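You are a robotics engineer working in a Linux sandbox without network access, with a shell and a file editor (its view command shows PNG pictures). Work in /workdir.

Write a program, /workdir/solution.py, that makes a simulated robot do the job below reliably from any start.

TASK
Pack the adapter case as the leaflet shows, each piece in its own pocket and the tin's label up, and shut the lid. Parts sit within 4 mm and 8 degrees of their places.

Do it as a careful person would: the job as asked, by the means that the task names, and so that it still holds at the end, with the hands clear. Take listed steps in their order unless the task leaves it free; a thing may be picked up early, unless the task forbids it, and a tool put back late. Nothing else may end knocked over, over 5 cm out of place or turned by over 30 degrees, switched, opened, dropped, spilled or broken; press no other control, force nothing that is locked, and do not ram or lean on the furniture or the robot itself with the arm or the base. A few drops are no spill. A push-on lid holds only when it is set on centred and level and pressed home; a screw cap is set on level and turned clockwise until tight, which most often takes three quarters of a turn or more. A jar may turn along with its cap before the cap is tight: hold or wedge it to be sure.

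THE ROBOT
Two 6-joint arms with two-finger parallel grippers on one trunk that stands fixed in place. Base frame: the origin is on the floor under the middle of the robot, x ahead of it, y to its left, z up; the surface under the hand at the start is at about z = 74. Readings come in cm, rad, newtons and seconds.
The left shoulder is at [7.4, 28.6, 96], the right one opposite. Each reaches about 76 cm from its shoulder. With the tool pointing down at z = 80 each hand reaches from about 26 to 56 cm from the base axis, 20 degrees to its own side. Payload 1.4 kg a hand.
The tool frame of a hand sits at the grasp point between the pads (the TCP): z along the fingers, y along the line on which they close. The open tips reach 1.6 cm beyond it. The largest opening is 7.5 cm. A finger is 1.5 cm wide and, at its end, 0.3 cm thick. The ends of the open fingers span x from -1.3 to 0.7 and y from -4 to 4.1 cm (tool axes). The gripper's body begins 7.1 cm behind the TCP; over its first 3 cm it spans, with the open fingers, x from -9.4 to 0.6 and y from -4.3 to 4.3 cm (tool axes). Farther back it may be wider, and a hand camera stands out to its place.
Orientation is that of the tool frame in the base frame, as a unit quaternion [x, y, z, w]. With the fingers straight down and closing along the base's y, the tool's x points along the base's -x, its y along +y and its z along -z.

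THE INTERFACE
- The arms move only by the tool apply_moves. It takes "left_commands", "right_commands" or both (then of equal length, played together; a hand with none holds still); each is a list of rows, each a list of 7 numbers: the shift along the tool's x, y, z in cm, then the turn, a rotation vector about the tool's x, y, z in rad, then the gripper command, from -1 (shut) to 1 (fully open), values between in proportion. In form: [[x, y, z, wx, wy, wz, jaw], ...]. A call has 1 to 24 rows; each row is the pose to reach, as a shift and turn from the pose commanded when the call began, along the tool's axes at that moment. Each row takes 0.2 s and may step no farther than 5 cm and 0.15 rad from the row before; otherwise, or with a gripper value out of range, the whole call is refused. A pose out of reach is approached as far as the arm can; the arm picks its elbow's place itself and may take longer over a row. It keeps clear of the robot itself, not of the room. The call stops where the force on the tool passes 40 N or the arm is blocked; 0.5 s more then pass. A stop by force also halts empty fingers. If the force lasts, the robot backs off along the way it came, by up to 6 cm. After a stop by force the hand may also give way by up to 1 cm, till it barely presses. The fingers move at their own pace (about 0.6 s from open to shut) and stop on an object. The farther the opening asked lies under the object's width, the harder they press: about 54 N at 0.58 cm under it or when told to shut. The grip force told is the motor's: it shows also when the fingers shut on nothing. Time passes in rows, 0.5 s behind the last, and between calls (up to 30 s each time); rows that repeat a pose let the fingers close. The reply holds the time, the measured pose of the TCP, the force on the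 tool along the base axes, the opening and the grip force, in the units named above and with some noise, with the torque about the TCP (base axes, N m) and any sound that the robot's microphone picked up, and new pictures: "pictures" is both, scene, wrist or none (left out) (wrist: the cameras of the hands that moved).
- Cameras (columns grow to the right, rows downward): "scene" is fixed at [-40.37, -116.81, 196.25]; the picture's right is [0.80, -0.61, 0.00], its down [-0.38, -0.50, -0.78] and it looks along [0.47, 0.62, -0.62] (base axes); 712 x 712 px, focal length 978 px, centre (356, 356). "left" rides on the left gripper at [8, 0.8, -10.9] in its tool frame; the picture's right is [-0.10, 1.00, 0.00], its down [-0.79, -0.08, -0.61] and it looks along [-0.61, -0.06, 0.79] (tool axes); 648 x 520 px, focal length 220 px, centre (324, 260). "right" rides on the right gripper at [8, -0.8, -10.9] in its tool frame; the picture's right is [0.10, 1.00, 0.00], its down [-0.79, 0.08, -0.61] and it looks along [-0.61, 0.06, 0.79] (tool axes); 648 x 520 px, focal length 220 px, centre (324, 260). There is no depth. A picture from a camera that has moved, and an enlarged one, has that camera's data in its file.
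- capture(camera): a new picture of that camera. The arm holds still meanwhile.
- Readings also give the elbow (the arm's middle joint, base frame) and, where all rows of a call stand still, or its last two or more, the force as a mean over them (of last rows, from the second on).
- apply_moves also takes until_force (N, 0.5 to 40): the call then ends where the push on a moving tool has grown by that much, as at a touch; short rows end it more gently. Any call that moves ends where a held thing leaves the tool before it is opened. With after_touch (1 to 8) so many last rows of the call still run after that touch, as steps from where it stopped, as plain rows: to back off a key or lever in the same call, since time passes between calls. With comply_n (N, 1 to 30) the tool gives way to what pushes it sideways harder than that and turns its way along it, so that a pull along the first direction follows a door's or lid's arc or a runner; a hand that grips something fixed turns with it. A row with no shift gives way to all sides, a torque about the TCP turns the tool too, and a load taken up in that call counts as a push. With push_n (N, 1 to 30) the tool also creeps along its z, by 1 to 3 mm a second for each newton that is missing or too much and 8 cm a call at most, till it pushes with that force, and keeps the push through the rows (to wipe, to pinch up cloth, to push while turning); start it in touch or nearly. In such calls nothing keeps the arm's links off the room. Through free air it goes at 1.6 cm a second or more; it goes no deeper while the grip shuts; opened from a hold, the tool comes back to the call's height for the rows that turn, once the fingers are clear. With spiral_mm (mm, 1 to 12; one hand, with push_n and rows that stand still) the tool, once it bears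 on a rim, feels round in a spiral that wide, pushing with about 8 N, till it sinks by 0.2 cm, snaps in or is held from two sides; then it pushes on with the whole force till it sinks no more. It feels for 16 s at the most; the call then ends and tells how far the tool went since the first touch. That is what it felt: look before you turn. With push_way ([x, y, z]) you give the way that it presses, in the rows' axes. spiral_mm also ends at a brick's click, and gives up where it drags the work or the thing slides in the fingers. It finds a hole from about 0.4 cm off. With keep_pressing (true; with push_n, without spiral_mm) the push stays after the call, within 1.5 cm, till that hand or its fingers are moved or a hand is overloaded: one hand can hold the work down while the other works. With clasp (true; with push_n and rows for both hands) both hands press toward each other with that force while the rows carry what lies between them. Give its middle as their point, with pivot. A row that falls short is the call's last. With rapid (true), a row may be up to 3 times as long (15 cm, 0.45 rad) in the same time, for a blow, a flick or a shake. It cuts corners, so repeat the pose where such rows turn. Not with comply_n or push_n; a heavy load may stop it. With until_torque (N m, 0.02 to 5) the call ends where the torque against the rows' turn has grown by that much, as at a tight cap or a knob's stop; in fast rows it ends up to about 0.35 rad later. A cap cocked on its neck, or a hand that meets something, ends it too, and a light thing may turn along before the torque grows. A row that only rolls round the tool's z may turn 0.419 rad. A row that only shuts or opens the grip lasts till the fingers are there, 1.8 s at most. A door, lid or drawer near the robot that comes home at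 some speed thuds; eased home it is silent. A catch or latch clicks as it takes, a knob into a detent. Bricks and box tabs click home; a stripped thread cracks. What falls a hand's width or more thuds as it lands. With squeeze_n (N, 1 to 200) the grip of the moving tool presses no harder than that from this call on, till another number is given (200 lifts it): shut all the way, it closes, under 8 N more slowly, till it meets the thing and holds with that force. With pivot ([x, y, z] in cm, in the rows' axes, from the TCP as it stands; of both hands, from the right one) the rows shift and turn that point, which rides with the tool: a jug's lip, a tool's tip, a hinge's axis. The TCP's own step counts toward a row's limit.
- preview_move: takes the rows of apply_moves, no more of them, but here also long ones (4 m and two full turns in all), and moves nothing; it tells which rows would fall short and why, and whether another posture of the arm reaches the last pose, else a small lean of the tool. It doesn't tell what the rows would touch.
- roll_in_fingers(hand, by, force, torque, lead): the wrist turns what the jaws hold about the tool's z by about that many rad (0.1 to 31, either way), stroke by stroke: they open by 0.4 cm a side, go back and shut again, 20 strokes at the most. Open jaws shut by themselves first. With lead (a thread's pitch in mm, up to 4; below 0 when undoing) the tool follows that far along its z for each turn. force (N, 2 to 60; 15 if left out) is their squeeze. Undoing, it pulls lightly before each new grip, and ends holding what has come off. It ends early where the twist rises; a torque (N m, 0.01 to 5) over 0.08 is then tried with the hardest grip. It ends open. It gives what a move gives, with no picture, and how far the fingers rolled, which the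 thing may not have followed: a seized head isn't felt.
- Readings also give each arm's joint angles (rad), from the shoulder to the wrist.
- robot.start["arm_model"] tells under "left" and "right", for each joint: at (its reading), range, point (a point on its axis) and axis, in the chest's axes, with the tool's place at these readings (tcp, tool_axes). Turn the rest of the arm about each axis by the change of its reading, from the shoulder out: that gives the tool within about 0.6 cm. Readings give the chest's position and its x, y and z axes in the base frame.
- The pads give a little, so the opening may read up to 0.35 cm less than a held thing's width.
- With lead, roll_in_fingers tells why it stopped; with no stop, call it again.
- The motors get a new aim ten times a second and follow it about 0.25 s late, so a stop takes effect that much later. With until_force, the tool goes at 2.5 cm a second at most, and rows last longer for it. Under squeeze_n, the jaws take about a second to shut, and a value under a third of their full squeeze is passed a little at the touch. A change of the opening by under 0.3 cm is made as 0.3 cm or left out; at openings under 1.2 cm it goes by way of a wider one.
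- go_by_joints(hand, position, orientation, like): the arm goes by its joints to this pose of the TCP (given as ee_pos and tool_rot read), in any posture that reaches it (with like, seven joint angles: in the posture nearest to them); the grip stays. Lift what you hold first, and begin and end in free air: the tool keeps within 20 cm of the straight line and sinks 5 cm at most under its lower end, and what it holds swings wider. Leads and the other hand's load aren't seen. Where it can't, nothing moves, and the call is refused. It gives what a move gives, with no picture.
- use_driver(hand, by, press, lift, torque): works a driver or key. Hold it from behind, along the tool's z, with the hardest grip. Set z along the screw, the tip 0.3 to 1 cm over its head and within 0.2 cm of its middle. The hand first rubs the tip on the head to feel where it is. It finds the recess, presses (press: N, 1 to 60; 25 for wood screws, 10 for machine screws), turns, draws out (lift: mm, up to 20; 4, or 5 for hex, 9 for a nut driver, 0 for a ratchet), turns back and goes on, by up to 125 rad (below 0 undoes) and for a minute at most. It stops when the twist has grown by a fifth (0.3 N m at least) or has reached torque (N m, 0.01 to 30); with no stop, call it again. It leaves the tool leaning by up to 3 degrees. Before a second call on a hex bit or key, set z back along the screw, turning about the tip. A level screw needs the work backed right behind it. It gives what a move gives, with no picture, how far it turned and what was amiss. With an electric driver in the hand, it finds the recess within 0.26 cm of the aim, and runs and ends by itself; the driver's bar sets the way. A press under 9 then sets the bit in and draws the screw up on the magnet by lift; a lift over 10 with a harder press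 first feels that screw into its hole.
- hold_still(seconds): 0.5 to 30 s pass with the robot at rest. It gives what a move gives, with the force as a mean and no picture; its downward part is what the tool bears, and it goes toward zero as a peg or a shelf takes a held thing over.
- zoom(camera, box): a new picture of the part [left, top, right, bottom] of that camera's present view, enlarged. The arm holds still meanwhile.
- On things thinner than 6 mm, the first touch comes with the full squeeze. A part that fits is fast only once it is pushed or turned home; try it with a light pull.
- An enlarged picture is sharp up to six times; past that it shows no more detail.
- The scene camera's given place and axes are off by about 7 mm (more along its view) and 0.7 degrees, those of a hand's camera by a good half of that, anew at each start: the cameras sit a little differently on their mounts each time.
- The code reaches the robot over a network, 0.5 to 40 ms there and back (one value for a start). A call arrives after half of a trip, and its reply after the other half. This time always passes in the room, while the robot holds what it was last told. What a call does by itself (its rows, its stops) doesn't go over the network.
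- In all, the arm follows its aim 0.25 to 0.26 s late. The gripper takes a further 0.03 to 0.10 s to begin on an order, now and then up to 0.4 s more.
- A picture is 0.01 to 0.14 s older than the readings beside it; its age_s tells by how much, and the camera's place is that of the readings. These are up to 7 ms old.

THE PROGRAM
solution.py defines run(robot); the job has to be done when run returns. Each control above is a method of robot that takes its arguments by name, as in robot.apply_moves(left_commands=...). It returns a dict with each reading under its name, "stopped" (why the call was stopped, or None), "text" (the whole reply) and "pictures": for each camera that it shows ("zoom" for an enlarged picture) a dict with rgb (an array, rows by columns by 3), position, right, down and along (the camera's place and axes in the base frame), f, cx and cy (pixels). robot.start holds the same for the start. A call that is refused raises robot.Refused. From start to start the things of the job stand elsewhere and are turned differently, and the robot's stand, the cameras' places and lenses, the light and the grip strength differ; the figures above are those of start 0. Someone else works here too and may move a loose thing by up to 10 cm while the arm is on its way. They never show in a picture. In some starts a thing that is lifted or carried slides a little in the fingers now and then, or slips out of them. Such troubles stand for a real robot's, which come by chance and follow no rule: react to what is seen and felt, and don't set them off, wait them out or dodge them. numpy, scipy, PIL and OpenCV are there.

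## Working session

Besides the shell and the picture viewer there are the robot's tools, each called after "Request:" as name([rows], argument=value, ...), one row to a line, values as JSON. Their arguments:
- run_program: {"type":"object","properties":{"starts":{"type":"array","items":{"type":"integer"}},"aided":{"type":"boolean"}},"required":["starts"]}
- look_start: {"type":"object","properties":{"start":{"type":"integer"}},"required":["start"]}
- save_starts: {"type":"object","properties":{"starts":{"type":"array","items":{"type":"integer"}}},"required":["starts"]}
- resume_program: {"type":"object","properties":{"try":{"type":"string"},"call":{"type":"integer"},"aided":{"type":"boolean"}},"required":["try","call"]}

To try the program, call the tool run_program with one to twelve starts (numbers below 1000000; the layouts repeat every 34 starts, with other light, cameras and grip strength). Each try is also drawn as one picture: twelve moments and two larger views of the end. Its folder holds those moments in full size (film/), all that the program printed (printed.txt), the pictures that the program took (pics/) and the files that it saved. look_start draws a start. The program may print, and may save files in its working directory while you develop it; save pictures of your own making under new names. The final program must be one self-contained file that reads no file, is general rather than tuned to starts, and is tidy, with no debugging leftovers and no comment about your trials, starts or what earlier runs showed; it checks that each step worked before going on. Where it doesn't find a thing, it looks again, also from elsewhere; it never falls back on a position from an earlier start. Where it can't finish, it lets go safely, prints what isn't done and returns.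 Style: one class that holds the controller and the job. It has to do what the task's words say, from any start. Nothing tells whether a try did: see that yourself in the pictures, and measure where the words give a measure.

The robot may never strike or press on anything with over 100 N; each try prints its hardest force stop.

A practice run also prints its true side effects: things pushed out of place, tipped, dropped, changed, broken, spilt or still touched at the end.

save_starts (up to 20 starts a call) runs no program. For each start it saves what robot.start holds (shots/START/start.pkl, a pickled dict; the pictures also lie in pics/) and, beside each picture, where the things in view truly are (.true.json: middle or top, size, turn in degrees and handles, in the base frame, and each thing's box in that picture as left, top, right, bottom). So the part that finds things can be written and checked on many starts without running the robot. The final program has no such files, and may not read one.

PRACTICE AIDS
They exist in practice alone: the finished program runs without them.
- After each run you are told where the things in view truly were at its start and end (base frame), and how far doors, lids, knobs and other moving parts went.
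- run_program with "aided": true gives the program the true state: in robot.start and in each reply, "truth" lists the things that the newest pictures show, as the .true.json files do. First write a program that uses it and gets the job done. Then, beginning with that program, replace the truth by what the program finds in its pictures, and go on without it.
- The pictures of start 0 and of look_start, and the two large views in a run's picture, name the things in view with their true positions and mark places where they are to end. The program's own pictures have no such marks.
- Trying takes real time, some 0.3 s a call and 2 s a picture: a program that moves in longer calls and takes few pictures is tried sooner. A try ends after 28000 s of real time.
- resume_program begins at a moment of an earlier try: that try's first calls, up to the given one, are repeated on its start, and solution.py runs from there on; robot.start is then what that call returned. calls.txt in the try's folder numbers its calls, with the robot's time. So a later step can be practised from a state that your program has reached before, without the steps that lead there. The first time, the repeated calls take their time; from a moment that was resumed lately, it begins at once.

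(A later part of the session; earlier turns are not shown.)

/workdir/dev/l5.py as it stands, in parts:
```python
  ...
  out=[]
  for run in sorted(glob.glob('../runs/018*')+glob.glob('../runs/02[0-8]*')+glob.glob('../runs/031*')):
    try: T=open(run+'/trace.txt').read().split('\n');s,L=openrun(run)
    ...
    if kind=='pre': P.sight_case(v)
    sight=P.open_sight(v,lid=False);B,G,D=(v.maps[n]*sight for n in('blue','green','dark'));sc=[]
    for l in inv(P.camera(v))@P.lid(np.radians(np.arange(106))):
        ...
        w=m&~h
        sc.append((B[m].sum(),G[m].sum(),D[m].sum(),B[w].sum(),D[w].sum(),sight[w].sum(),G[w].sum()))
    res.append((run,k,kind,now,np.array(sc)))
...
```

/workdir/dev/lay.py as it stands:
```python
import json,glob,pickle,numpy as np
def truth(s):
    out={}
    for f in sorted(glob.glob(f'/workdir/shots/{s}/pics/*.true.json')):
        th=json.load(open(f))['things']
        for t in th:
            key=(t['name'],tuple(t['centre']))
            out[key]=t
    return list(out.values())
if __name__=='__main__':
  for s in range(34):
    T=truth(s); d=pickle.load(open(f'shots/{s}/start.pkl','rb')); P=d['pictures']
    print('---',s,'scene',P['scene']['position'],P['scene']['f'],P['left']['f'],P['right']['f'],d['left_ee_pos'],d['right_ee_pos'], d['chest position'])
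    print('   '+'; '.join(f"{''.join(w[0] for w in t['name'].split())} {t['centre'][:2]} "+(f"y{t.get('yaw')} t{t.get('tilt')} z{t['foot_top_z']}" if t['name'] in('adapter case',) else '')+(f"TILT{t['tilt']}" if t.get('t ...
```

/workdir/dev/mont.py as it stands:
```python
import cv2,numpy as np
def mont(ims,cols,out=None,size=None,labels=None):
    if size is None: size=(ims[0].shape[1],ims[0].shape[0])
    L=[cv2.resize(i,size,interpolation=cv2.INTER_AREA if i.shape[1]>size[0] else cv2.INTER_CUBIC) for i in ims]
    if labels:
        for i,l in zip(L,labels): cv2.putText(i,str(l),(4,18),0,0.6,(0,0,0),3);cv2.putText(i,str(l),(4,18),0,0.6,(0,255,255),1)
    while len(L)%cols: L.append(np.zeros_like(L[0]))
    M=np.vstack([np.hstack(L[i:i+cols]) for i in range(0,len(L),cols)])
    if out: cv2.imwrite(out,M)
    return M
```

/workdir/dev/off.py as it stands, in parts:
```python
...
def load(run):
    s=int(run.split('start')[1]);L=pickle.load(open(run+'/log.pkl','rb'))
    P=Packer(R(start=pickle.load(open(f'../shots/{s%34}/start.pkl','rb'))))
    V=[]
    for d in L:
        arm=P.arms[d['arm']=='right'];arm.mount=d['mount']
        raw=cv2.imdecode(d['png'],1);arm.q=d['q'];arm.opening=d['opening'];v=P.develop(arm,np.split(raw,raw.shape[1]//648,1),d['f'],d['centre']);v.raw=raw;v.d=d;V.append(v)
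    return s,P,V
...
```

```bash
cd /workdir/dev; rm lids2.pkl; sed -i "s#glob.glob('../runs/031\*')#glob.glob('../runs/03[12]*')#; s#ks\[:12\]#sorted(set(ks))[:16]#" l5.py; python - <<'E'
s=open('l5.py').read()
s=s.replace("B,G,D=(v.maps[n]*sight for n in('blue','green','dark'))","B,G,D,Y=(v.maps[n]*sight for n in('blue','green','dark','yellow'))").replace("G[w].sum()))","G[w].sum(),Y[w].sum()))")
open('l5.py','w').write(s)
E
python l5.py; cat > l6.py <<'E'
from off import *
from itertools import product
res=pickle.load(open('lids3.pkl','rb'))
res=list({(r[0],r[1]):r for r in res[::-1] if r[2]=='pre' or r[3]<1 or r[0].startswith('032')}.values())
out=[]
for g,bw,dw,n,yw in product((1,2),(0,0.5,1,2),(0,0.3,0.6,1),(0.15,0.3,0.5,0.7,1),(0,1)):
    w=[1,-g,0,bw,-dw,-n,0,-yw]
    e=np.array([(sc@w).argmax()-now for r,k,kind,now,sc in res]);shut=np.array([r[3]<1 for r in res])
    out.append((abs(e).max()+abs(e).mean()+3*abs(e[shut]).max(),abs(e).max(),abs(e).mean().round(2),abs(e[shut]).max(),w))
for o in sorted(out,key=lambda o:o[0])[:12]: print(o)
print(len(res))
E
python l6.py
```

```text
(np.float64(3.5355555555555562), np.float64(3.0), np.float64(0.54), np.float64(0.0), [1, -1, 0, 1, -1, -0.3, 0, 0])
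(np.float64(3.544444444444445), np.float64(3.0), np.float64(0.54), np.float64(0.0), [1, -1, 0, 1, -1, -0.3, 0, -1])
(np.float64(3.5888888888888895), np.float64(3.0), np.float64(0.59), np.float64(0.0), [1, -1, 0, 0.5, -1, -0.15, 0, -1])
(np.float64(3.6), np.float64(3.0), np.float64(0.6), np.float64(0.0), [1, -1, 0, 1, -0.6, -0.3, 0, 0])
(np.float64(3.6000000000000005), np.float64(3.0), np.float64(0.6), np.float64(0.0), [1, -1, 0, 0.5, -1, -0.15, 0, 0])
(np.float64(3.6000000000000005), np.float64(3.0), np.float64(0.6), np.float64(0.0), [1, -1, 0, 1, -0.6, -0.7, 0, -1])
(np.float64(3.611111111111112), np.float64(3.0), np.float64(0.61), np.float64(0.0), [1, -1, 0, 1, -0.6, -0.7, 0, 0])
(np.float64(3.6177777777777784), np.float64(3.0), np.float64(0.62), np.float64(0.0), [1, -1, 0, 1, -0.6, -0.3, 0, -1])
(np.float64(3.6288888888888895), np.float64(3.0), np.float64(0.63), np.float64(0.0), [1, -1, 0, 0.5, -0.6, -0.15, 0, -1])
(np.float64(3.6333333333333337), np.float64(3.0), np.float64(0.63), np.float64(0.0), [1, -1, 0, 0.5, -0.6, -0.15, 0, 0])
(np.float64(3.6333333333333337), np.float64(3.0), np.float64(0.63), np.float64(0.0), [1, -1, 0, 1, 0, -0.5, 0, -1])
(np.float64(3.633333333333334), np.float64(3.0), np.float64(0.63), np.float64(0.0), [1, -1, 0, 1, -0.6, -0.5, 0, -1])
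90
```

```bash
cd /workdir/dev; wc -l src/*.py; cat src/e_case.py
```

```text
  286 src/a_head.py
   99 src/b_init.py
  186 src/c_move.py
  148 src/d_see.py
  125 src/e_case.py
  155 src/f_pieces.py
  132 src/g_survey.py
  156 src/h_plan.py
  356 src/i_act.py
   72 src/j_job.py
    4 src/z_tail.py
 1719 total
    # ---- Finding the case, and learning the robot's errors from it ----

    def empty_pockets(self):
        filled = {piece.pocket for piece in self.pieces if piece.seat is not None}
        return [pocket for index, pocket in enumerate(POCKETS) if index not in filled]

    def case_outline(self, eye):
        """The edges of the yellow floors, the coloured dots and the blue walls, seen from eye."""
        edges = []
        for x, y, radius, floor in self.empty_pockets():
            out = circle(int(16 + 10 * radius))
            rims = ((floor, radius), (FOAM - CHAMFER, radius), (FOAM, radius + CHAMFER))
            for z, size in rims:
                points, shown = [x, y, z] + size * out, np.ones(len(out), bool)
                for other_z, other_size in rims:
                    if other_z != z:
                        crossing = points + (eye - points) * (other_z - z) / (eye[2] - z)
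                        shown &= norm(crossing[:, :2] - [x, y], axis=1) < other_size - 0.1 * (floor in (z, other_z))
                edges.append(edge('yellowness', points[shown], out[shown]))
        for x in POCKETS[2:6, 0]:
            edges.append(edge('brightness', [x, DOT_ROW, FOAM] + DOT_RADIUS * circle(20), circle(20)))
        for out in circle(4).round():
            along, distance = np.cross([0, 0, 1], out), abs(out[:2]) @ INNER_WALLS
            extent = abs(along[:2]) @ INNER_WALLS - 1
            points = out * distance + np.outer(np.arange(-extent, extent, 0.5), along)
            if abs(eye @ out - distance) > 0.5:
                edges.append(edge('blueness', points + [0, 0, FOAM if eye @ out < distance else RIM], -out))
        return edges

    def flatten(self, view, colours, height, lid):
        """The view's colour maps as a plan of the bench at this height; 0 where nothing shows."""
        pixels = self.project(view, inv(self.camera(view)), BENCH + [0, 0, height])
        sight = self.open_sight(view, lid)
        return cv2.GaussianBlur(np.dstack([sample(view.maps[name] * sight, pixels) for name in colours]), (0, 0), 1)

    def spot_case(self, view):
        """The case's rough pose in a view, with a score."""
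        def pattern(local):
            beyond = (abs(local) - INNER_WALLS).max(-1)
            weights = np.zeros(beyond.shape + (4,))
            weights[beyond < 1.8] = 0, -0.6, 0, 0.2
            weights[beyond < 0.6] = -1, 0, 1.5, -0.3
            weights[beyond < 0] = -0.7, 0.6, -0.5, -1
            for pockets, weight in ((POCKETS, 0), (self.empty_pockets(), (2, 0, -1, -1))):
                for pocket in pockets:
                    weights[norm(local - pocket[:2], axis=-1) < pocket[2]] = weight
            return weights

        yaws = self.estimate[3] + np.radians(np.arange(-40, 41, 5) if self.case_known else np.arange(0, 360, 6))
        return slide(self.flatten(view, ('yellow', 'dark', 'blue', 'green'), FOAM, False), pattern, 14.5, yaws)

    def sight_case(self, view):
        """The case's pose in the camera's frame, or None. What is seen goes into the estimate."""
        from_base, widths = inv(self.camera(view)), (1.6, 1.2, 0.9, 0.6, 0.35, 0.2, 0.12)
        if view.arm.case_views >= 2:
            sight = self.open_sight(view, pieces=self.pieces)
            for offset in (np.zeros(3), *1.3 * circle(6)):
                fit = self.fit_outline(view, from_base @ shift(offset) @ self.case(), self.case_outline, widths[2:],
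                                       np.array([0.8, 0.8, 0.4, 0.012, 0.012, 0.05]), sight)
                if fit.matched >= (35 if offset.any() else 12) and fit.share > 0.65 + 3.5 / fit.matched:
                    return self.note_case(view, fit)
        spot = self.spot_case(view)
        if spot.score > 0.22:
            sight = self.open_sight(view, lid=False, pieces=[view.arm.held.piece] if view.arm.held else [])
            fit = self.fit_outline(view, from_base @ spot.pose, self.case_outline, widths,
                                   np.array([2, 2, 2, 0.07, 0.07, 0.1]), sight)
            if fit.matched >= 90 and fit.share > 0.65:
                return self.note_case(view, fit)
        return None

    def note_case(self, view, fit):
        """Learn from a fit of the case and give its pose. If it is far from the estimate, the case was moved."""
        wrist = (inv(self.mount(view.arm) @ fit.pose) @ [0, 0, -16, 1])[:3]
        play = np.diag([0.12] * 3 + [0.005] * 3)
        play[:3, 3:] = np.cross(wrist, play[3:, 3:]).T
        weight = inv(np.linalg.cholesky(fit.covariance + play @ play.T))

        def misfit(estimate):
            return weight @ to_vector(inv(self.camera(view, estimate) @ fit.pose) @ self.case(estimate))

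        outcome = self.learn(misfit) if self.case_known else None
        if outcome is None or outcome[2] > 45:
            seen, free = self.camera(view) @ fit.pose, [0, 1, 3]
            self.estimate[free] = seen[0, 3], seen[1, 3], np.arctan2(seen[1, 0], seen[0, 0])
            self.covariance[free, :] = self.covariance[:, free] = 0
            self.covariance[free, free] = 100, 100, 1
            outcome = self.learn(misfit)
        self.estimate, self.covariance, _ = outcome
        self.case_known = True
        view.arm.case_views += 1
        return fit.pose

    def sight_fingertips(self, views):
        """Learn how the camera sits on the hand from where the tips show in views with one opening."""
        view, arm = views[0], views[0].arm
        brightest = np.max([other.maps['brightness'] for other in views], 0)
        tips = np.array([(0.7, sign * (view.opening / 2 + 0.15), FINGERTIP - 0.3) for sign in (-1, 1)])
        _, blobs = cv2.connectedComponents((brightest < 0.36).astype(np.uint8))
        seen = []
        for column, _ in self.project(view, inv(arm.mount), tips):
            rows, columns = np.nonzero(np.isin(blobs, blobs[-1, blobs[-1] > 0]))
            near = abs(columns - column) < 0.14 * view.f
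            if not near.any():
                return
            top = near & (rows < rows[near].min() + 4)
            seen.append((columns[top].mean(), rows[near].min() - 0.5))
        estimate, covariance, misfit = self.learn(
            lambda estimate: (self.project(view, inv(self.mount(arm, estimate)), tips) - seen).ravel() / 0.7)
        if misfit < 40:
            self.estimate, self.covariance = estimate, covariance

    def sight_lid(self, view):
        """Note the angle at which the lid's shell covers most blue and least mat. Past upright it falls open."""
        sight = self.open_sight(view, lid=False)

        def score(lid):
            whole = self.silhouette(view, lid, corners(*LID_BOX))
            inside = self.silhouette(view, lid, corners(*LID_HOLLOW) * [1, 1, 0]) & (inv(lid)[2, 3] < 0)
            blue, green = view.maps['blue'], view.maps['green']
            return (sight * (whole * (blue - green) + (whole & ~inside) * (blue - 0.3))).sum()

        angles = np.arange(0, LID_OPEN, np.radians(1))
        angle = angles[np.argmax([score(lid) for lid in inv(self.camera(view)) @ self.lid(angles)])]
        self.lid_angle = LID_OPEN if angle > np.pi / 2 else angle
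```

```bash
cd /workdir/dev; cat src/i_act.py
```

```text
    # ---- Picking and placing ----

    def pick(self, piece, plan):
        """Take a piece up. False if it is not in the hand afterwards."""
        arm, piece.pose = plan.arm, plan.pose
        arm.tried.append(self.solve(arm, plan.tool))
        self.set_opening(arm, self.span(piece, piece.pose))
        if not self.engage(arm, shift(0, 0, STAND_OFF) @ plan.tool):
            return False
        raised = STAND_OFF
        for _ in range(5):
            seen = self.sight_piece(arm, piece, piece.pose)
            if seen.score < LIKELY:
                break
            piece.pose = seen.pose
            moved, lean = (piece.pose - plan.pose)[:3, 3], np.cross(plan.pose[:3, 2], piece.pose[:3, 2])
            if norm(moved) > 1.3 or norm(lean) > 0.12:
                break
            goal = shift(moved) @ plan.tool
            off = (goal - self.tool(arm))[:3, 3]
            if raised == 0 and norm(off) < 0.2:
                if self.grasp(arm, piece):
                    return self.rise(arm) and self.check_hold(arm)
                break
            if raised and norm(off[:2]) > 0.3 and not self.glide(arm, shift(0, 0, raised) @ goal):
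                break
            raised = 0
            if not self.steer(arm, goal, 0.08):
                break
        self.rise(arm, STAND_OFF - raised + 1)
        if seen.score < SURE:
            piece.pose, piece.last_seen = None, piece.pose[:3, 3]
        return False

    def grasp(self, arm, piece):
        """Shut the fingers on the piece between them. If the width is wrong, they open again."""
        self.set_opening(arm, 0, squeeze_n=SQUEEZE)
        if abs(arm.opening - 2 * piece.radius + 0.1) > 0.45:
            self.set_opening(arm, self.span(piece, piece.pose))
            return False
        pose = inv(self.tool(arm)) @ piece.pose
        pose[:3, :3] = frame_along(unit(pose[:3, 2] * [1, 0, 1]), [0, 1, 0]) @ turn(2, np.pi / 2)[:3, :3]
        pose[1, 3] = 0
        arm.held, piece.pose = Record(piece=piece, pose=pose), None
        return True

    def check_hold(self, arm):
        """Look closely at the piece in the hand. False if it doesn't show there."""
        if not arm.held:
            return False
        if self.sight_held(self.look_at(arm, self.held_pose(arm)[:3, 3], arm.held.piece.girth + 1.5)):
            return True
        self.set_opening(arm, 0)
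        return False

    def held_pose(self, arm):
        return self.tool(arm) @ arm.held.pose

    @staticmethod
    def has_slid(arm, grip):
        """Whether the piece in the hand has slid or swung far from the pose grip."""
        return norm(to_vector(inv(grip) @ arm.held.pose) * [1, 1, 1, 8, 8, 0]) > 0.7

    def place(self, arm):
        """Put the piece in the hand into its pocket. False if it is not seated afterwards."""
        piece = arm.held.piece
        merit, tools = self.at_pocket(arm, piece, inv(arm.held.pose)[None], grace=True)
        if np.isinf(merit[0]):
            return self.set_down(arm)
        above = shift(0, 0, STAND_OFF) @ tools[0]
        arm.tried.append(self.solve(arm, tools[0]))
        if not self.engage(arm, above):
            return False
        drift = np.zeros(3)
        for _ in range(4):
            seen = self.hover(arm, drift)
            if not seen:
                break
            hovering, mouth, low = arm.aim, self.mouth(piece), self.release_height(piece, inv(arm.held.pose))
            self.wiggle(arm, NARROW_CIRCLES, seen.off + drift, seen.foot - low + 0.4)
            seen = self.sight_over_pocket(arm, blind=True)
            if seen and low + 0.2 < seen.foot < mouth - 0.08 and norm(seen.off) < 0.25:
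                self.wiggle(arm, NARROW_CIRCLES, seen.off * (seen.foot > mouth - 0.35), 0.4)
                seen = self.sight_over_pocket(arm, blind=True)
            if not seen:
                break
            if seen.foot < max(mouth - 0.35, low - 0.05) and norm(seen.off) < 0.2 + 0.6 * (mouth - seen.foot):
                return self.release(arm)
            drift = np.clip(drift + 0.5 * seen.off, -0.15, 0.15)
            self.wiggle(arm, WIDE_CIRCLES, (hovering - arm.aim)[:3, 3] + 0.5 * seen.off)
        self.rise(arm, above[2, 3] - self.tool(arm)[2, 3])
        return False

    def hover(self, arm, drift):
        """Centre the piece in the hand just above its pocket, allowing for a drift on the way down.

        Gives the last sighting, or None if the piece or the case turns out to be far from where it was.
        """
        if not arm.held:
            return None
        grip, height = arm.held.pose, self.mouth(arm.held.piece) + HOVER
        for tolerance in (0.12, 0.12, 0.12, 0.16, 0.2, 0.25, 0.3):
            seen = self.sight_over_pocket(arm)
            if not seen or norm(seen.off) > 1.5 or self.has_slid(arm, grip):
                break
            move = seen.off + drift + [0, 0, height - seen.foot]
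            if norm(move) > 0.9 or norm(seen.lean) > 0.035:
                middle = self.held_pose(arm)[:3, 3]
                correction = to_pose(np.r_[middle + move + [0, 0, 0.35], seen.lean]) @ shift(-middle)
                self.glide(arm, correction @ self.tool(arm))
                self.wiggle(arm, WIDE_CIRCLES)
            elif norm(move[:2]) > tolerance or move[2] > HOVER - 0.1:
                self.wiggle(arm, WIDE_CIRCLES, move)
            else:
                return seen
        return None

    def sight_over_pocket(self, arm, blind=False):
        """The height of the held piece's foot, and the shift (off) and turn (lean) that line it up with its pocket.

        None if the piece doesn't show, or the case; but blind makes do with where the case was seen before.
        """
        if not arm.held:
            return None
        piece = arm.held.piece
        view = self.look_at(arm, (self.case() @ self.pocket_pose(piece))[:3, 3], 7.5)
        case = self.sight_case(view)
        if case is None and not blind:
            return None
        case = self.case() if case is None else self.camera(view) @ case
        mouth = case @ self.pocket_pose(piece, self.mouth(piece))
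        if not (self.sight_held(view, -(inv(mouth) @ self.held_pose(arm))[2, 3]) or self.check_hold(arm)):
            return None
        pose = self.held_pose(arm)
        x, y, z = (inv(mouth) @ pose @ shift(0, 0, -piece.half))[:3, 3]
        return Record(foot=self.mouth(piece) + piece.half + z, off=-case[:3, :2] @ [x, y],
                      lean=np.cross(pose[:3, 2], case[:3, 2]))

    def release(self, arm):
        """Let the piece go in its pocket, rise and see whether it sits there."""
        piece, arm.held = arm.held.piece, None
        piece.seat = self.pocket_pose(piece)
        widths = np.minimum(2 * piece.radius + np.array([1.2, 0.8, 0.5]), MAX_OPENING)
        fitting = (width for width in widths if self.clearance(arm, arm.q, width, skip=piece, surfaces=False) > 0.1)
        self.set_opening(arm, next(fitting, widths[-1]))
        self.rise(arm)
        if self.sits_home(self.look_at(arm, self.place_of(piece)[:3, 3], 7.5), piece, 0.3):
            return True
        return self.inspect([piece])

    def sits_home(self, view, piece, tolerance):
        """Whether the view shows the piece upright in its pocket, within tolerance of its place."""
        case = self.sight_case(view)
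        seat = (inv(self.camera(view)) @ self.case() if case is None else case) @ piece.seat
        depth = self.mouth(piece) - POCKETS[piece.pocket, 3]
        fit = max((self.fit_piece(view, piece, seat @ shift(0, 0, up), (0.1, 0.1, 0.3, lean, lean, 1e-4), depth - up)
                   for up, lean in ((0, 0.02), (0.7, 0.1))), key=by_score)
        off = inv(seat) @ fit.pose
        return (fit.score > LIKELY and norm(off[:2, 3]) < tolerance and -2 * tolerance < off[2, 3] < tolerance
                and off[2, 2] > np.cos(np.radians(6)))

    def inspect(self, pieces):
        """Look at packed pieces from above, and from elsewhere if in doubt. What is not home counts as loose again."""
        views = []
        for _ in range(3):
            middles = np.array([self.place_of(piece)[:3, 3] for piece in pieces])
            view = pieces and self.look_toward(self.arms, middles, views)
            if view:
                views.append(view)
                self.sight_case(view)
                pieces = [piece for piece in pieces
                          if not self.sits_home(self.look_at(view.arm, self.place_of(piece)[:3, 3], 5.0), piece, 0.38)]
        for piece in pieces:
            piece.last_seen, piece.seat = self.place_of(piece)[:3, 3], None
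        return not pieces

    def fell_home(self, piece):
        """Whether a piece that was lost over its pocket turns out to sit in it."""
        seat = self.pocket_pose(piece)
        if piece.last_seen is None or norm(piece.last_seen[:2] - (self.case() @ seat)[:2, 3]) > 3:
            return False
        piece.seat = seat
        return self.inspect([piece])

    def set_down(self, arm):
        """Put the piece in the hand down on a free spot, to be gripped anew."""
        piece, grip, plan = arm.held.piece, arm.held.pose, self.plan_rest(arm)
        if plan.tool is None or not (self.engage(arm, shift(0, 0, STAND_OFF) @ plan.tool) and self.check_hold(arm)):
            return False
        if self.has_slid(arm, grip):
            return False
        self.glide(arm, shift(0, 0, -0.3) @ plan.tool @ grip @ inv(arm.held.pose), 0.5)
        piece.pose, arm.held = plan.pose, None
        self.set_opening(arm, self.span(piece, plan.pose))
        return self.rise(arm)

    # ---- The lid ----

    def lid_path(self, angles, along, leans, tilt, flip):
        """Tool poses that lead the lid through these angles, with the open fingers astride its free edge.

        The tool leans toward the hinge as the lid does, within the bounds leans, and sideways by tilt.
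        It begins with the edge midway between the fingers. Then the outer finger pushes the lid
        as long as that is needed to shut it; otherwise the inner one bears it.
        """
        length, thickness = -LID_BOX[0][1], LID_BOX[1][2]
        lean = np.clip(np.pi / 2 - angles, *leans)
        askew = lean + angles - np.pi / 2
        depth = 1.5 / np.cos(askew.clip(0, 1)) + thickness * np.sin(askew).clip(0)
        play = MAX_OPENING - thickness * np.cos(askew) - (1.5 - thickness * np.sin(askew)) * np.tan(-askew).clip(0)
        pushing = (angles[-1] < angles[0]) * ramp(angles, *np.radians([45, 70]))
        slack = play.clip(0) * (0.5 + (pushing - 0.5) * ramp(abs(angles - angles[0]), 0, 0.3))
        rim = (shift(HINGE) @ turn(0, -angles) @ [along, -length, 0, 1])[:, :3]
        tips = shift(rim) @ turn(0, lean) @ turn(1, np.pi) @ shift(np.c_[0 * slack, MAX_OPENING / 2 - slack, depth])
        return self.case() @ tips @ turn(1, tilt) @ turn(2, flip) @ shift(0, 0, -FINGERTIP)

    def plan_lid(self, angles):
        """The hold on the lid's edge that can follow it farthest through these angles."""
        bounds = np.radians([(low, high) for low in (-15, 5, 20, 35, 45) for high in (-15, -5, 5, 20, 35, 50)
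                             if low <= high])
        holds = product(self.arms, (-9.3, -3.9, 3.9, 9.3), bounds, (0, -0.4, 0.4, -0.7, 0.7), (0, np.pi))
        best = Record(merit=0, tools=[])
        for arm, along, leans, tilt, flip in holds:
            tools = self.lid_path(angles, along, leans, tilt, flip)
            q = self.solve(arm, tools @ shift(upward([0, -4]))[:, None])
            spare = np.minimum(q - JOINT_LOW, JOINT_HIGH - q).min((0, 2))
            count = np.argmin(np.r_[spare > 0, False])
            bonus = 5 * spare[:count].min(initial=0.3) - 0.05 * abs(along) - abs(tilt) - leans[0]
            if count and count + bonus > best.merit:
                points, radii = self.balls(arm, q[0, :count], MAX_OPENING)
                lids = self.lid(angles[:count])
                gaps = np.maximum(box_gap(points, lids, *LID_BOX), -box_gap(points, lids, *LID_HOLLOW))
                ok = (gaps - radii).min(-1) > -0.3
                ok &= self.clearance(arm, q[0, :count], MAX_OPENING, lid=False, alone=True) > 0
                count = np.argmin(np.r_[ok, False])
                if count and count + bonus > best.merit:
                    best = Record(arm=arm, tools=tools[:count], merit=count + bonus)
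        return best

    def swing_lid(self, goal):
        """Guide the lid toward an angle. Shutting, it rests on one finger, which is drawn out at the end."""
        angles = np.linspace(self.lid_angle, goal, int(abs(goal - self.lid_angle) / 0.06) + 2)
        plan = self.plan_lid(angles)
        if len(plan.tools) < np.sum(abs(angles - goal) > np.radians(11 if goal else 50)):
            return False
        arm = plan.arm
        self.set_opening(arm, MAX_OPENING)
        case = self.case()
        if not self.engage(arm, plan.tools[0] @ shift(0, 0, -4)):
            return False
        view = self.look_wide(arm)
        self.sight_case(view)
        self.sight_lid(view)
        as_planned = norm(self.case() - case) < 1 and abs(self.lid_angle - angles[0]) < np.radians(6)
        if not (as_planned and self.glide(arm, plan.tools[0])):
            return False
        self.clicked = False
        self.follow(arm, [arm.q, *self.solve(arm, plan.tools)], 1.2)
        self.glide(arm, self.tool(arm) @ shift(0, 0, -4), 0.4)
        self.lid_angle = goal
        if goal:
            self.sight_lid(self.look_wide(arm))
        else:
            self.look_at_lid(arm)
        return abs(self.lid_angle - goal) < np.radians(14)

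    def look_at_lid(self, arm):
        view = self.look_toward([arm], apply(self.lid(), corners(*LID_BOX)))
        if view:
            self.sight_lid(view)

    def reach_over(self, point):
        """Bring shut fingers above a point. Gives the arm and the tool pose with the tips at the point, or None."""
        tips = pointing_down(0 * TILTS, TILTS) @ shift(0, 0, -FINGERTIP)
        options = [Record(score=merit - 3 * abs(tilt), arm=arm, tool=tool) for arm in self.arms
                   for tilt, merit, tool in zip(TILTS, *self.stances(arm, None, shift(point), tips, 0))]
        best = max(options, key=by_score)
        if np.isinf(best.score):
            return None
        self.set_opening(best.arm, 0)
        return best if self.engage(best.arm, shift(0, 0, STAND_OFF) @ best.tool) else None

    def press_lid(self):
        """Press on the lid, near its free edge, so that the catch takes. False if that couldn't be done."""
        plan = self.reach_over(apply(self.lid(), [(0, LID_BOX[0][1] + 2.5, LID_BOX[1][2] + 1)])[0])
        if not plan:
            return False
        arm = plan.arm
        pressed = self.glide(arm, plan.tool) and self.send(arm, [arm.aim] * 16, push_n=12)
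        self.glide(arm, shift(0, 0, STAND_OFF) @ plan.tool)
        self.look_at_lid(arm)
        return pressed

    # ---- Making room round a piece ----

    def fetch_from_behind_lid(self, piece):
        """Raise the lid off a piece that it overhangs, move the piece away and open the lid again.

        False if that gave no way to the piece and the case is still where it was.
        """
        if not self.supposing(lid_angle=LID_UPRIGHT).plan_pick(piece, direct=False):
            return False
        case = self.case()
        plan = self.swing_lid(LID_UPRIGHT) and self.plan_pick(piece, direct=False)
        if plan:
            self.pick(piece, plan)
            self.let_go()
        self.open_lid()
        return bool(plan) or norm(self.case() - case) > 1

    def open_lid(self):
        for _ in range(3):
            if self.lid_angle < LID_OPEN - np.radians(12):
                self.swing_lid(LID_OPEN)

    def case_room(self):
        """The room between the case, with its lid, and what else is on the bench."""
        points = np.vstack([apply(frame, np.linspace(corners(*box), corners(*box)[:, None], 12).reshape(-1, 3))
                            for frame, box in ((self.case(), CASE_BOX), (self.lid(), LID_BOX))])
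        gaps = [piece_gap(points, piece.pose, piece) for piece in self.pieces
                if piece.pose is not None and not self.in_case(piece.pose)]
        gaps += [box_gap(points, self.leaflet, *LEAFLET_BOX) - 1] if self.leaflet is not None else []
        return np.min(gaps + [points[:, 0] - SHELF_BOX[1][0] - 6])

    def plan_drag(self, piece):
        """The pull on the tin's pocket that frees a piece best; the case turns as it slides."""
        lever, best = self.case()[:3, :2] @ POCKETS[-1, :2], Record(merit=-np.inf, move=None)
        for way in circle(16):
            spin = np.cross(lever, way)[2] / GYRATION**2
            length = min(4.0, 0.3 / (abs(spin) + 1e-6))
            twin = self.supposing(estimate=self.estimate + length * np.r_[way, spin, np.zeros(30)])
            plan = twin.case_room() > min(self.case_room(), 1.5) - 0.1 and twin.plan_pick(piece)
            if plan and plan.merit > best.merit:
                move = (twin.case() - self.case())[:3] @ np.r_[POCKETS[-1, :2], 0, 1]
                best = Record(merit=plan.merit, move=move, way=way, estimate=twin.estimate)
        return best

    def drag_case(self, piece):
        """Draw the case a little aside, with the shut fingers in the tin's pocket, where that frees a piece."""
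        def pocket():
            return (self.case() @ [*POCKETS[-1, :2], FOAM + 0.7, 1])[:3]

        plan, aimed_at = self.plan_drag(piece), pocket()
        stance = plan.move is not None and self.pieces[-1].seat is None and self.reach_over(aimed_at)
        if not stance:
            return False
        arm, inside = stance.arm, shift(0, 0, -1.5) @ stance.tool
        self.sight_case(self.look_wide(arm))
        if norm(pocket() - aimed_at) < 1:
            if self.steer(arm, inside, 0.2):
                self.steer(arm, shift(plan.move + plan.way * (POCKETS[-1, 2] - 0.6)) @ inside, 0.4)
                self.glide(arm, shift(plan.move) @ inside)
                self.estimate[:4] = plan.estimate[:4]
            self.rise(arm, STAND_OFF + 1.5)
        return self.find_case_again(arm)
```

```bash
cd /workdir/dev; cat src/j_job.py src/z_tail.py; cat src/h_plan.py
```

```text
    # ---- The job ----

    def pack(self, piece):
        """Get one piece into its pocket, from whatever state the last step left it in."""
        for arm in self.arms:
            arm.tried.clear()
        dead_ends = 0
        for _ in range(20):
            holder = next((arm for arm in self.arms if arm.held), None)
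            if piece.seat is not None or dead_ends == 3:
                break
            if holder:
                if not self.place(holder) and holder.held:
                    self.find_case_again(holder)
            elif piece.pose is None:
                if not (self.fell_home(piece) or self.search(piece)):
                    break
            elif plan := self.plan_pick(piece):
                if not self.pick(piece, plan):
                    self.find_case_again(plan.arm)
            elif self.in_case(piece.pose) or not (self.fetch_from_behind_lid(piece) or self.drag_case(piece)):
                dead_ends += 1
                if dead_ends < 3 and piece.pose is not None:
                    piece.pose, piece.last_seen = None, piece.pose[:3, 3]
        return piece.seat is not None

    def shut_lid(self):
        """Shut the lid. It counts as shut once it is seen to be down and its catch was heard or pressed home."""
        for _ in range(5):
            if self.lid_angle > np.radians(14) and not self.swing_lid(0):
                self.find_case_again(self.arms[0])
                continue
            caught = self.clicked and self.lid_angle <= np.radians(3) or self.press_lid()
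            if caught and self.lid_angle <= np.radians(3):
                return True
        return False

    def let_go(self):
        """Stand down whatever is still in a hand."""
        for arm in self.arms:
            for _ in range(3):
                if arm.held:
                    self.set_down(arm)

    def unpacked(self):
        return [piece for piece in self.pieces if piece.seat is None]

    def do_job(self):
        """Pack the pieces in the leaflet's order, check them all and shut the lid."""
        if not self.survey():
            return False
        for _ in range(3):
            for piece in self.unpacked():
                ring = self.ring_round(piece)
                if (ring is None or ring.seat is not None) and not self.pack(piece):
                    self.let_go()
            if not self.unpacked() and self.inspect([piece for piece in self.pieces if piece.colour != 'white']):
                return self.shut_lid()
        return False

    def run(self):
        try:
            done = self.do_job()
        except (self.robot.Refused, np.linalg.LinAlgError) as error:
            print('Stopped by an error:', error)
            done = False
        self.let_go()
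        for arm in self.arms:
            self.park(arm)
        if not done:
            print('Not done:', ', '.join([f'{piece.name} not packed' for piece in self.unpacked()] + ['lid not shut']))


def run(robot):
    Packer(robot).run()

    # ---- Planning ----

    def pocket_pose(self, piece, foot=None):
        """The pose, in the case's frame, of a piece in its pocket or with its foot at some height over it."""
        x, y, _, floor = POCKETS[piece.pocket]
        return shift(x, y, (floor if foot is None else foot) + piece.half)

    def ring_round(self, piece):
        """The ring that a hub goes into; None for the other pieces."""
        rings = (other for other in self.pieces if other.pocket == piece.pocket and other.radius > piece.radius)
        return next(rings, None)

    def mouth(self, piece):
        """The height of the rim that a piece has to pass: the foam's, or for a hub its ring's."""
        ring = self.ring_round(piece)
        return POCKETS[piece.pocket, 3] + 2 * ring.half if ring else FOAM

    def release_height(self, piece, grips):
        """For each grip, how low the foot of a piece can be held in its pocket with the fingertips still clear."""
        tips = apply(grips, [(-0.7, 0, FINGERTIP), (0.7, 0, FINGERTIP)])[..., 2].min(-1) + piece.half
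        floor, mouth = POCKETS[piece.pocket, 3], self.mouth(piece)
        return np.clip(max(mouth, RIM - 0.15) + 0.35 - tips, floor + 0.15, mouth - 0.2)

    @staticmethod
    def grips(piece, lying=False):
        """Poses of the tool in a piece's frame, one for each tilt. A lying piece is taken with the very tips."""
        tilts = LYING_TILTS if lying else TILTS
        overlap = 0.5 + 0 * tilts if lying else np.minimum((0.95 - 0.7 * abs(np.sin(tilts))) / np.cos(tilts), 0.8)
        return shift(0, 0, piece.waist) @ pointing_down(0 * tilts, tilts) @ shift(upward(overlap - FINGERTIP))

    def span(self, piece, pose):
        """How far the fingers are opened to go round a piece at pose; in the case there is less room."""
        return min(2 * piece.radius + 0.7 if self.in_case(pose) else 2 * piece.girth + 1.5, MAX_OPENING)

    def stances(self, arm, piece, pose, grips, opening, grace=False):
        """For each grip the best tool pose round the axis of the piece at pose, and its merit (-inf: none).

        The hand has to be clear and within reach there and on the way down to it. With grace,
        for a grip that is already taken, a little less room will do. Postures count for less
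        if they were already tried for this piece, or if another one hides it from the camera.
        """
        tools = pose @ turn(2, SPINS) @ grips[:, None]
        room, spare = np.where(abs(tools[..., 2, 1]) < 0.05 + abs(pose[2, 2]), 1.0, 0), np.full(tools.shape[:2], 0.25)
        lifts = np.linspace(0, STAND_OFF, 3)
        for lift in lifts:
            q = self.solve(arm, shift(0, 0, lift) @ tools)
            spare = np.minimum(spare, np.minimum(q - JOINT_LOW, JOINT_HIGH - q).min(-1) + 0.04 * grace)
        for lift in lifts:
            ok = (spare > 0) & (room > 0)
            q = self.solve(arm, shift(0, 0, lift) @ tools[ok])
            free = self.clearance(arm, q, opening, skip=piece, alone=True, surfaces=False)
            room[ok] = np.minimum(room[ok], free + 0.15 * grace)
        eyes = (tools @ self.mount(arm))[..., None, :3, 3]
        rays = eyes + (pose[:3, 3] - eyes) * np.linspace(0, 0.8, 8)[:, None]
        sight = self.lid_gap(rays, self.lid()).min(-1)
        q = self.solve(arm, tools)
        cost = 0.2 * abs(q[..., 4:] - [np.pi / 2, 0]).sum(-1)
        for other in self.pieces:
            if other is not piece and other.pose is not None and norm((other.pose - pose)[:3, 3]) < 18:
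                cost += 2 * ramp(piece_gap(rays, other.pose, other).min(-1), 0.8, -0.2)
        for posture in arm.tried:
            cost += 0.5 * ramp(norm(q - posture, axis=-1), 0.7, 0.1)
        merit = np.where((spare > 0) & (room > 0) & (sight > 0.5),
                         2 * np.sqrt(abs(room)) + 4 * spare + 0.2 * sight.clip(0, 3) - cost, -np.inf)
        return merit.max(1), tools[np.arange(len(grips)), merit.argmax(1)]

    def at_bench(self, arm, piece, pose, grips, grace=False):
        return self.stances(arm, piece, pose, grips, self.span(piece, pose), grace)

    def at_pocket(self, arm, piece, grips, grace=False):
        """Stances at a piece's pocket. Grips so flat that the camera couldn't see the foam don't count."""
        lowered = shift(upward(self.release_height(piece, grips) - self.mouth(piece))) @ grips
        pose = self.case() @ self.pocket_pose(piece, self.mouth(piece))
        merit, tools = self.stances(arm, piece, pose, lowered, 2 * piece.radius + 0.5, grace)
        return np.where(-grips[:, 2, 2] > np.cos(TILTS.max() + 0.035), merit, -np.inf), tools

    def free_spots(self, piece, near):
        """Poses of a piece standing on free parts of the bench, the nearest first."""
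        points = np.array([(x, y, TABLE + piece.half) for x in range(26, 56, 4) for y in range(-36, 37, 4)], float)
        room = box_gap(points, self.case(), CASE_ROOM[0], (11.5, 17, 12))
        for other in self.pieces:
            if other is not piece and other.pose is not None:
                room = np.minimum(room, piece_gap(points, other.pose, other))
        points = points[room > piece.radius + 2.5]
        return shift(points[np.argsort(norm(points - near, axis=1))])

    def resting_places(self, piece, near):
        """The free spots from which a piece can be taken to its pocket; near and easy ones first."""
        grips, awkward = self.grips(piece), []
        fitting = [np.isfinite(self.supposing(lid_angle=LID_OPEN).at_pocket(arm, piece, grips)[0]) for arm in self.arms]
        for spot in self.free_spots(piece, near):
            merits = [self.at_bench(arm, piece, spot, grips[fits])[0].max()
                      for arm, fits in zip(self.arms, fitting) if fits.any()]
            if not merits or max(merits) > 2.6:
                yield spot
            elif np.isfinite(max(merits)):
                awkward.append(spot)
        yield from awkward

    def plan_pick(self, piece, direct=True):
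        """The arm and tool pose to take a piece with, bound for its pocket or else for a better place."""
        if piece.pose[2, 2] < 0.5:
            return self.plan_righting(piece, piece.pose)
        grips = self.grips(piece)
        merit, tools = map(np.array, zip(*(self.at_bench(arm, piece, piece.pose, grips) for arm in self.arms)))
        merit -= 1.2 * abs(TILTS)
        if np.isinf(merit).all():
            return None
        total = merit + [self.at_pocket(arm, piece, grips)[0] if direct else [-np.inf] for arm in self.arms]
        if total.max() < merit.max():
            for spot in islice(self.resting_places(piece, piece.pose[:3, 3]), 20):
                detour = merit + [self.at_bench(arm, piece, spot, grips)[0] - 3 for arm in self.arms]
                if np.isfinite(detour).any():
                    total = max(total, detour, key=np.max)
                    break
        index, grip = np.unravel_index((merit if np.isinf(total).all() else total).argmax(), total.shape)
        return Record(arm=self.arms[index], pose=piece.pose, tool=tools[index, grip], merit=merit[index, grip])

    def plan_righting(self, piece, lying):
        """The best grip on a lying piece. Its merit is above 0 only if the piece can be stood up with it."""
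        lean = abs(LYING_TILTS - LYING_TILTS.clip(*STANDING_TILTS))
        cost = np.where(lean > piece.safe_lean, 5, lean / piece.safe_lean - 1)
        best = None
        for arm, pose in product(self.arms, [lying] + [lying @ turn(1, np.pi)] * (piece.colour != 'dark')):
            merit, tools = self.at_bench(arm, piece, pose, self.grips(piece, lying=True))
            grip = (merit - cost).argmax()
            if merit[grip] - cost[grip] > (best.merit if best else -np.inf):
                best = Record(arm=arm, pose=pose, tool=tools[grip], merit=merit[grip] - cost[grip])
        return best

    def plan_rest(self, arm):
        """The tool pose at which to put down the piece in the hand, and the pose that the piece then takes.

        It is stood up, if need be with a lean that it rocks back from; else laid where it can be stood up next.
        """
        piece, grip, near = arm.held.piece, inv(arm.held.pose), self.tool(arm)[:3, 3]
        leans = np.r_[piece.safe_lean * np.array([0, -0.5, 0.5, -1, 1]), -np.pi / 2, np.pi / 2]
        heights = piece.half * (np.cos(leans) - 1) + abs(np.sin(leans)) * piece.flank
        grips = shift(upward(heights)) @ turn(1, leans) @ grip
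        hand = hand_balls(arm.side, arm.opening)
        if (apply(grips[:5], hand[:, :3])[..., 2] + piece.half > hand[:, 3] + 0.3).all(1).any():
            for spot in chain(self.resting_places(piece, near), self.free_spots(piece, near)):
                merit, tools = self.at_bench(arm, piece, spot, grips[:5], grace=True)
                if np.isfinite(merit).any():
                    return Record(tool=tools[(merit - abs(leans[:5]) / piece.safe_lean).argmax()], pose=spot)
        best = Record(merit=-np.inf, tool=None)
        for spot in self.free_spots(piece, near):
            merit, tools = self.at_bench(arm, piece, spot, grips[5:], grace=True)
            pose = tools[merit.argmax()] @ arm.held.pose
            onward = np.isfinite(merit).any() and self.plan_righting(piece, pose)
            if onward and onward.merit > best.merit:
                best = Record(merit=onward.merit, tool=tools[merit.argmax()], pose=pose)
            if best.merit > 2.3:
                break
        return best
```

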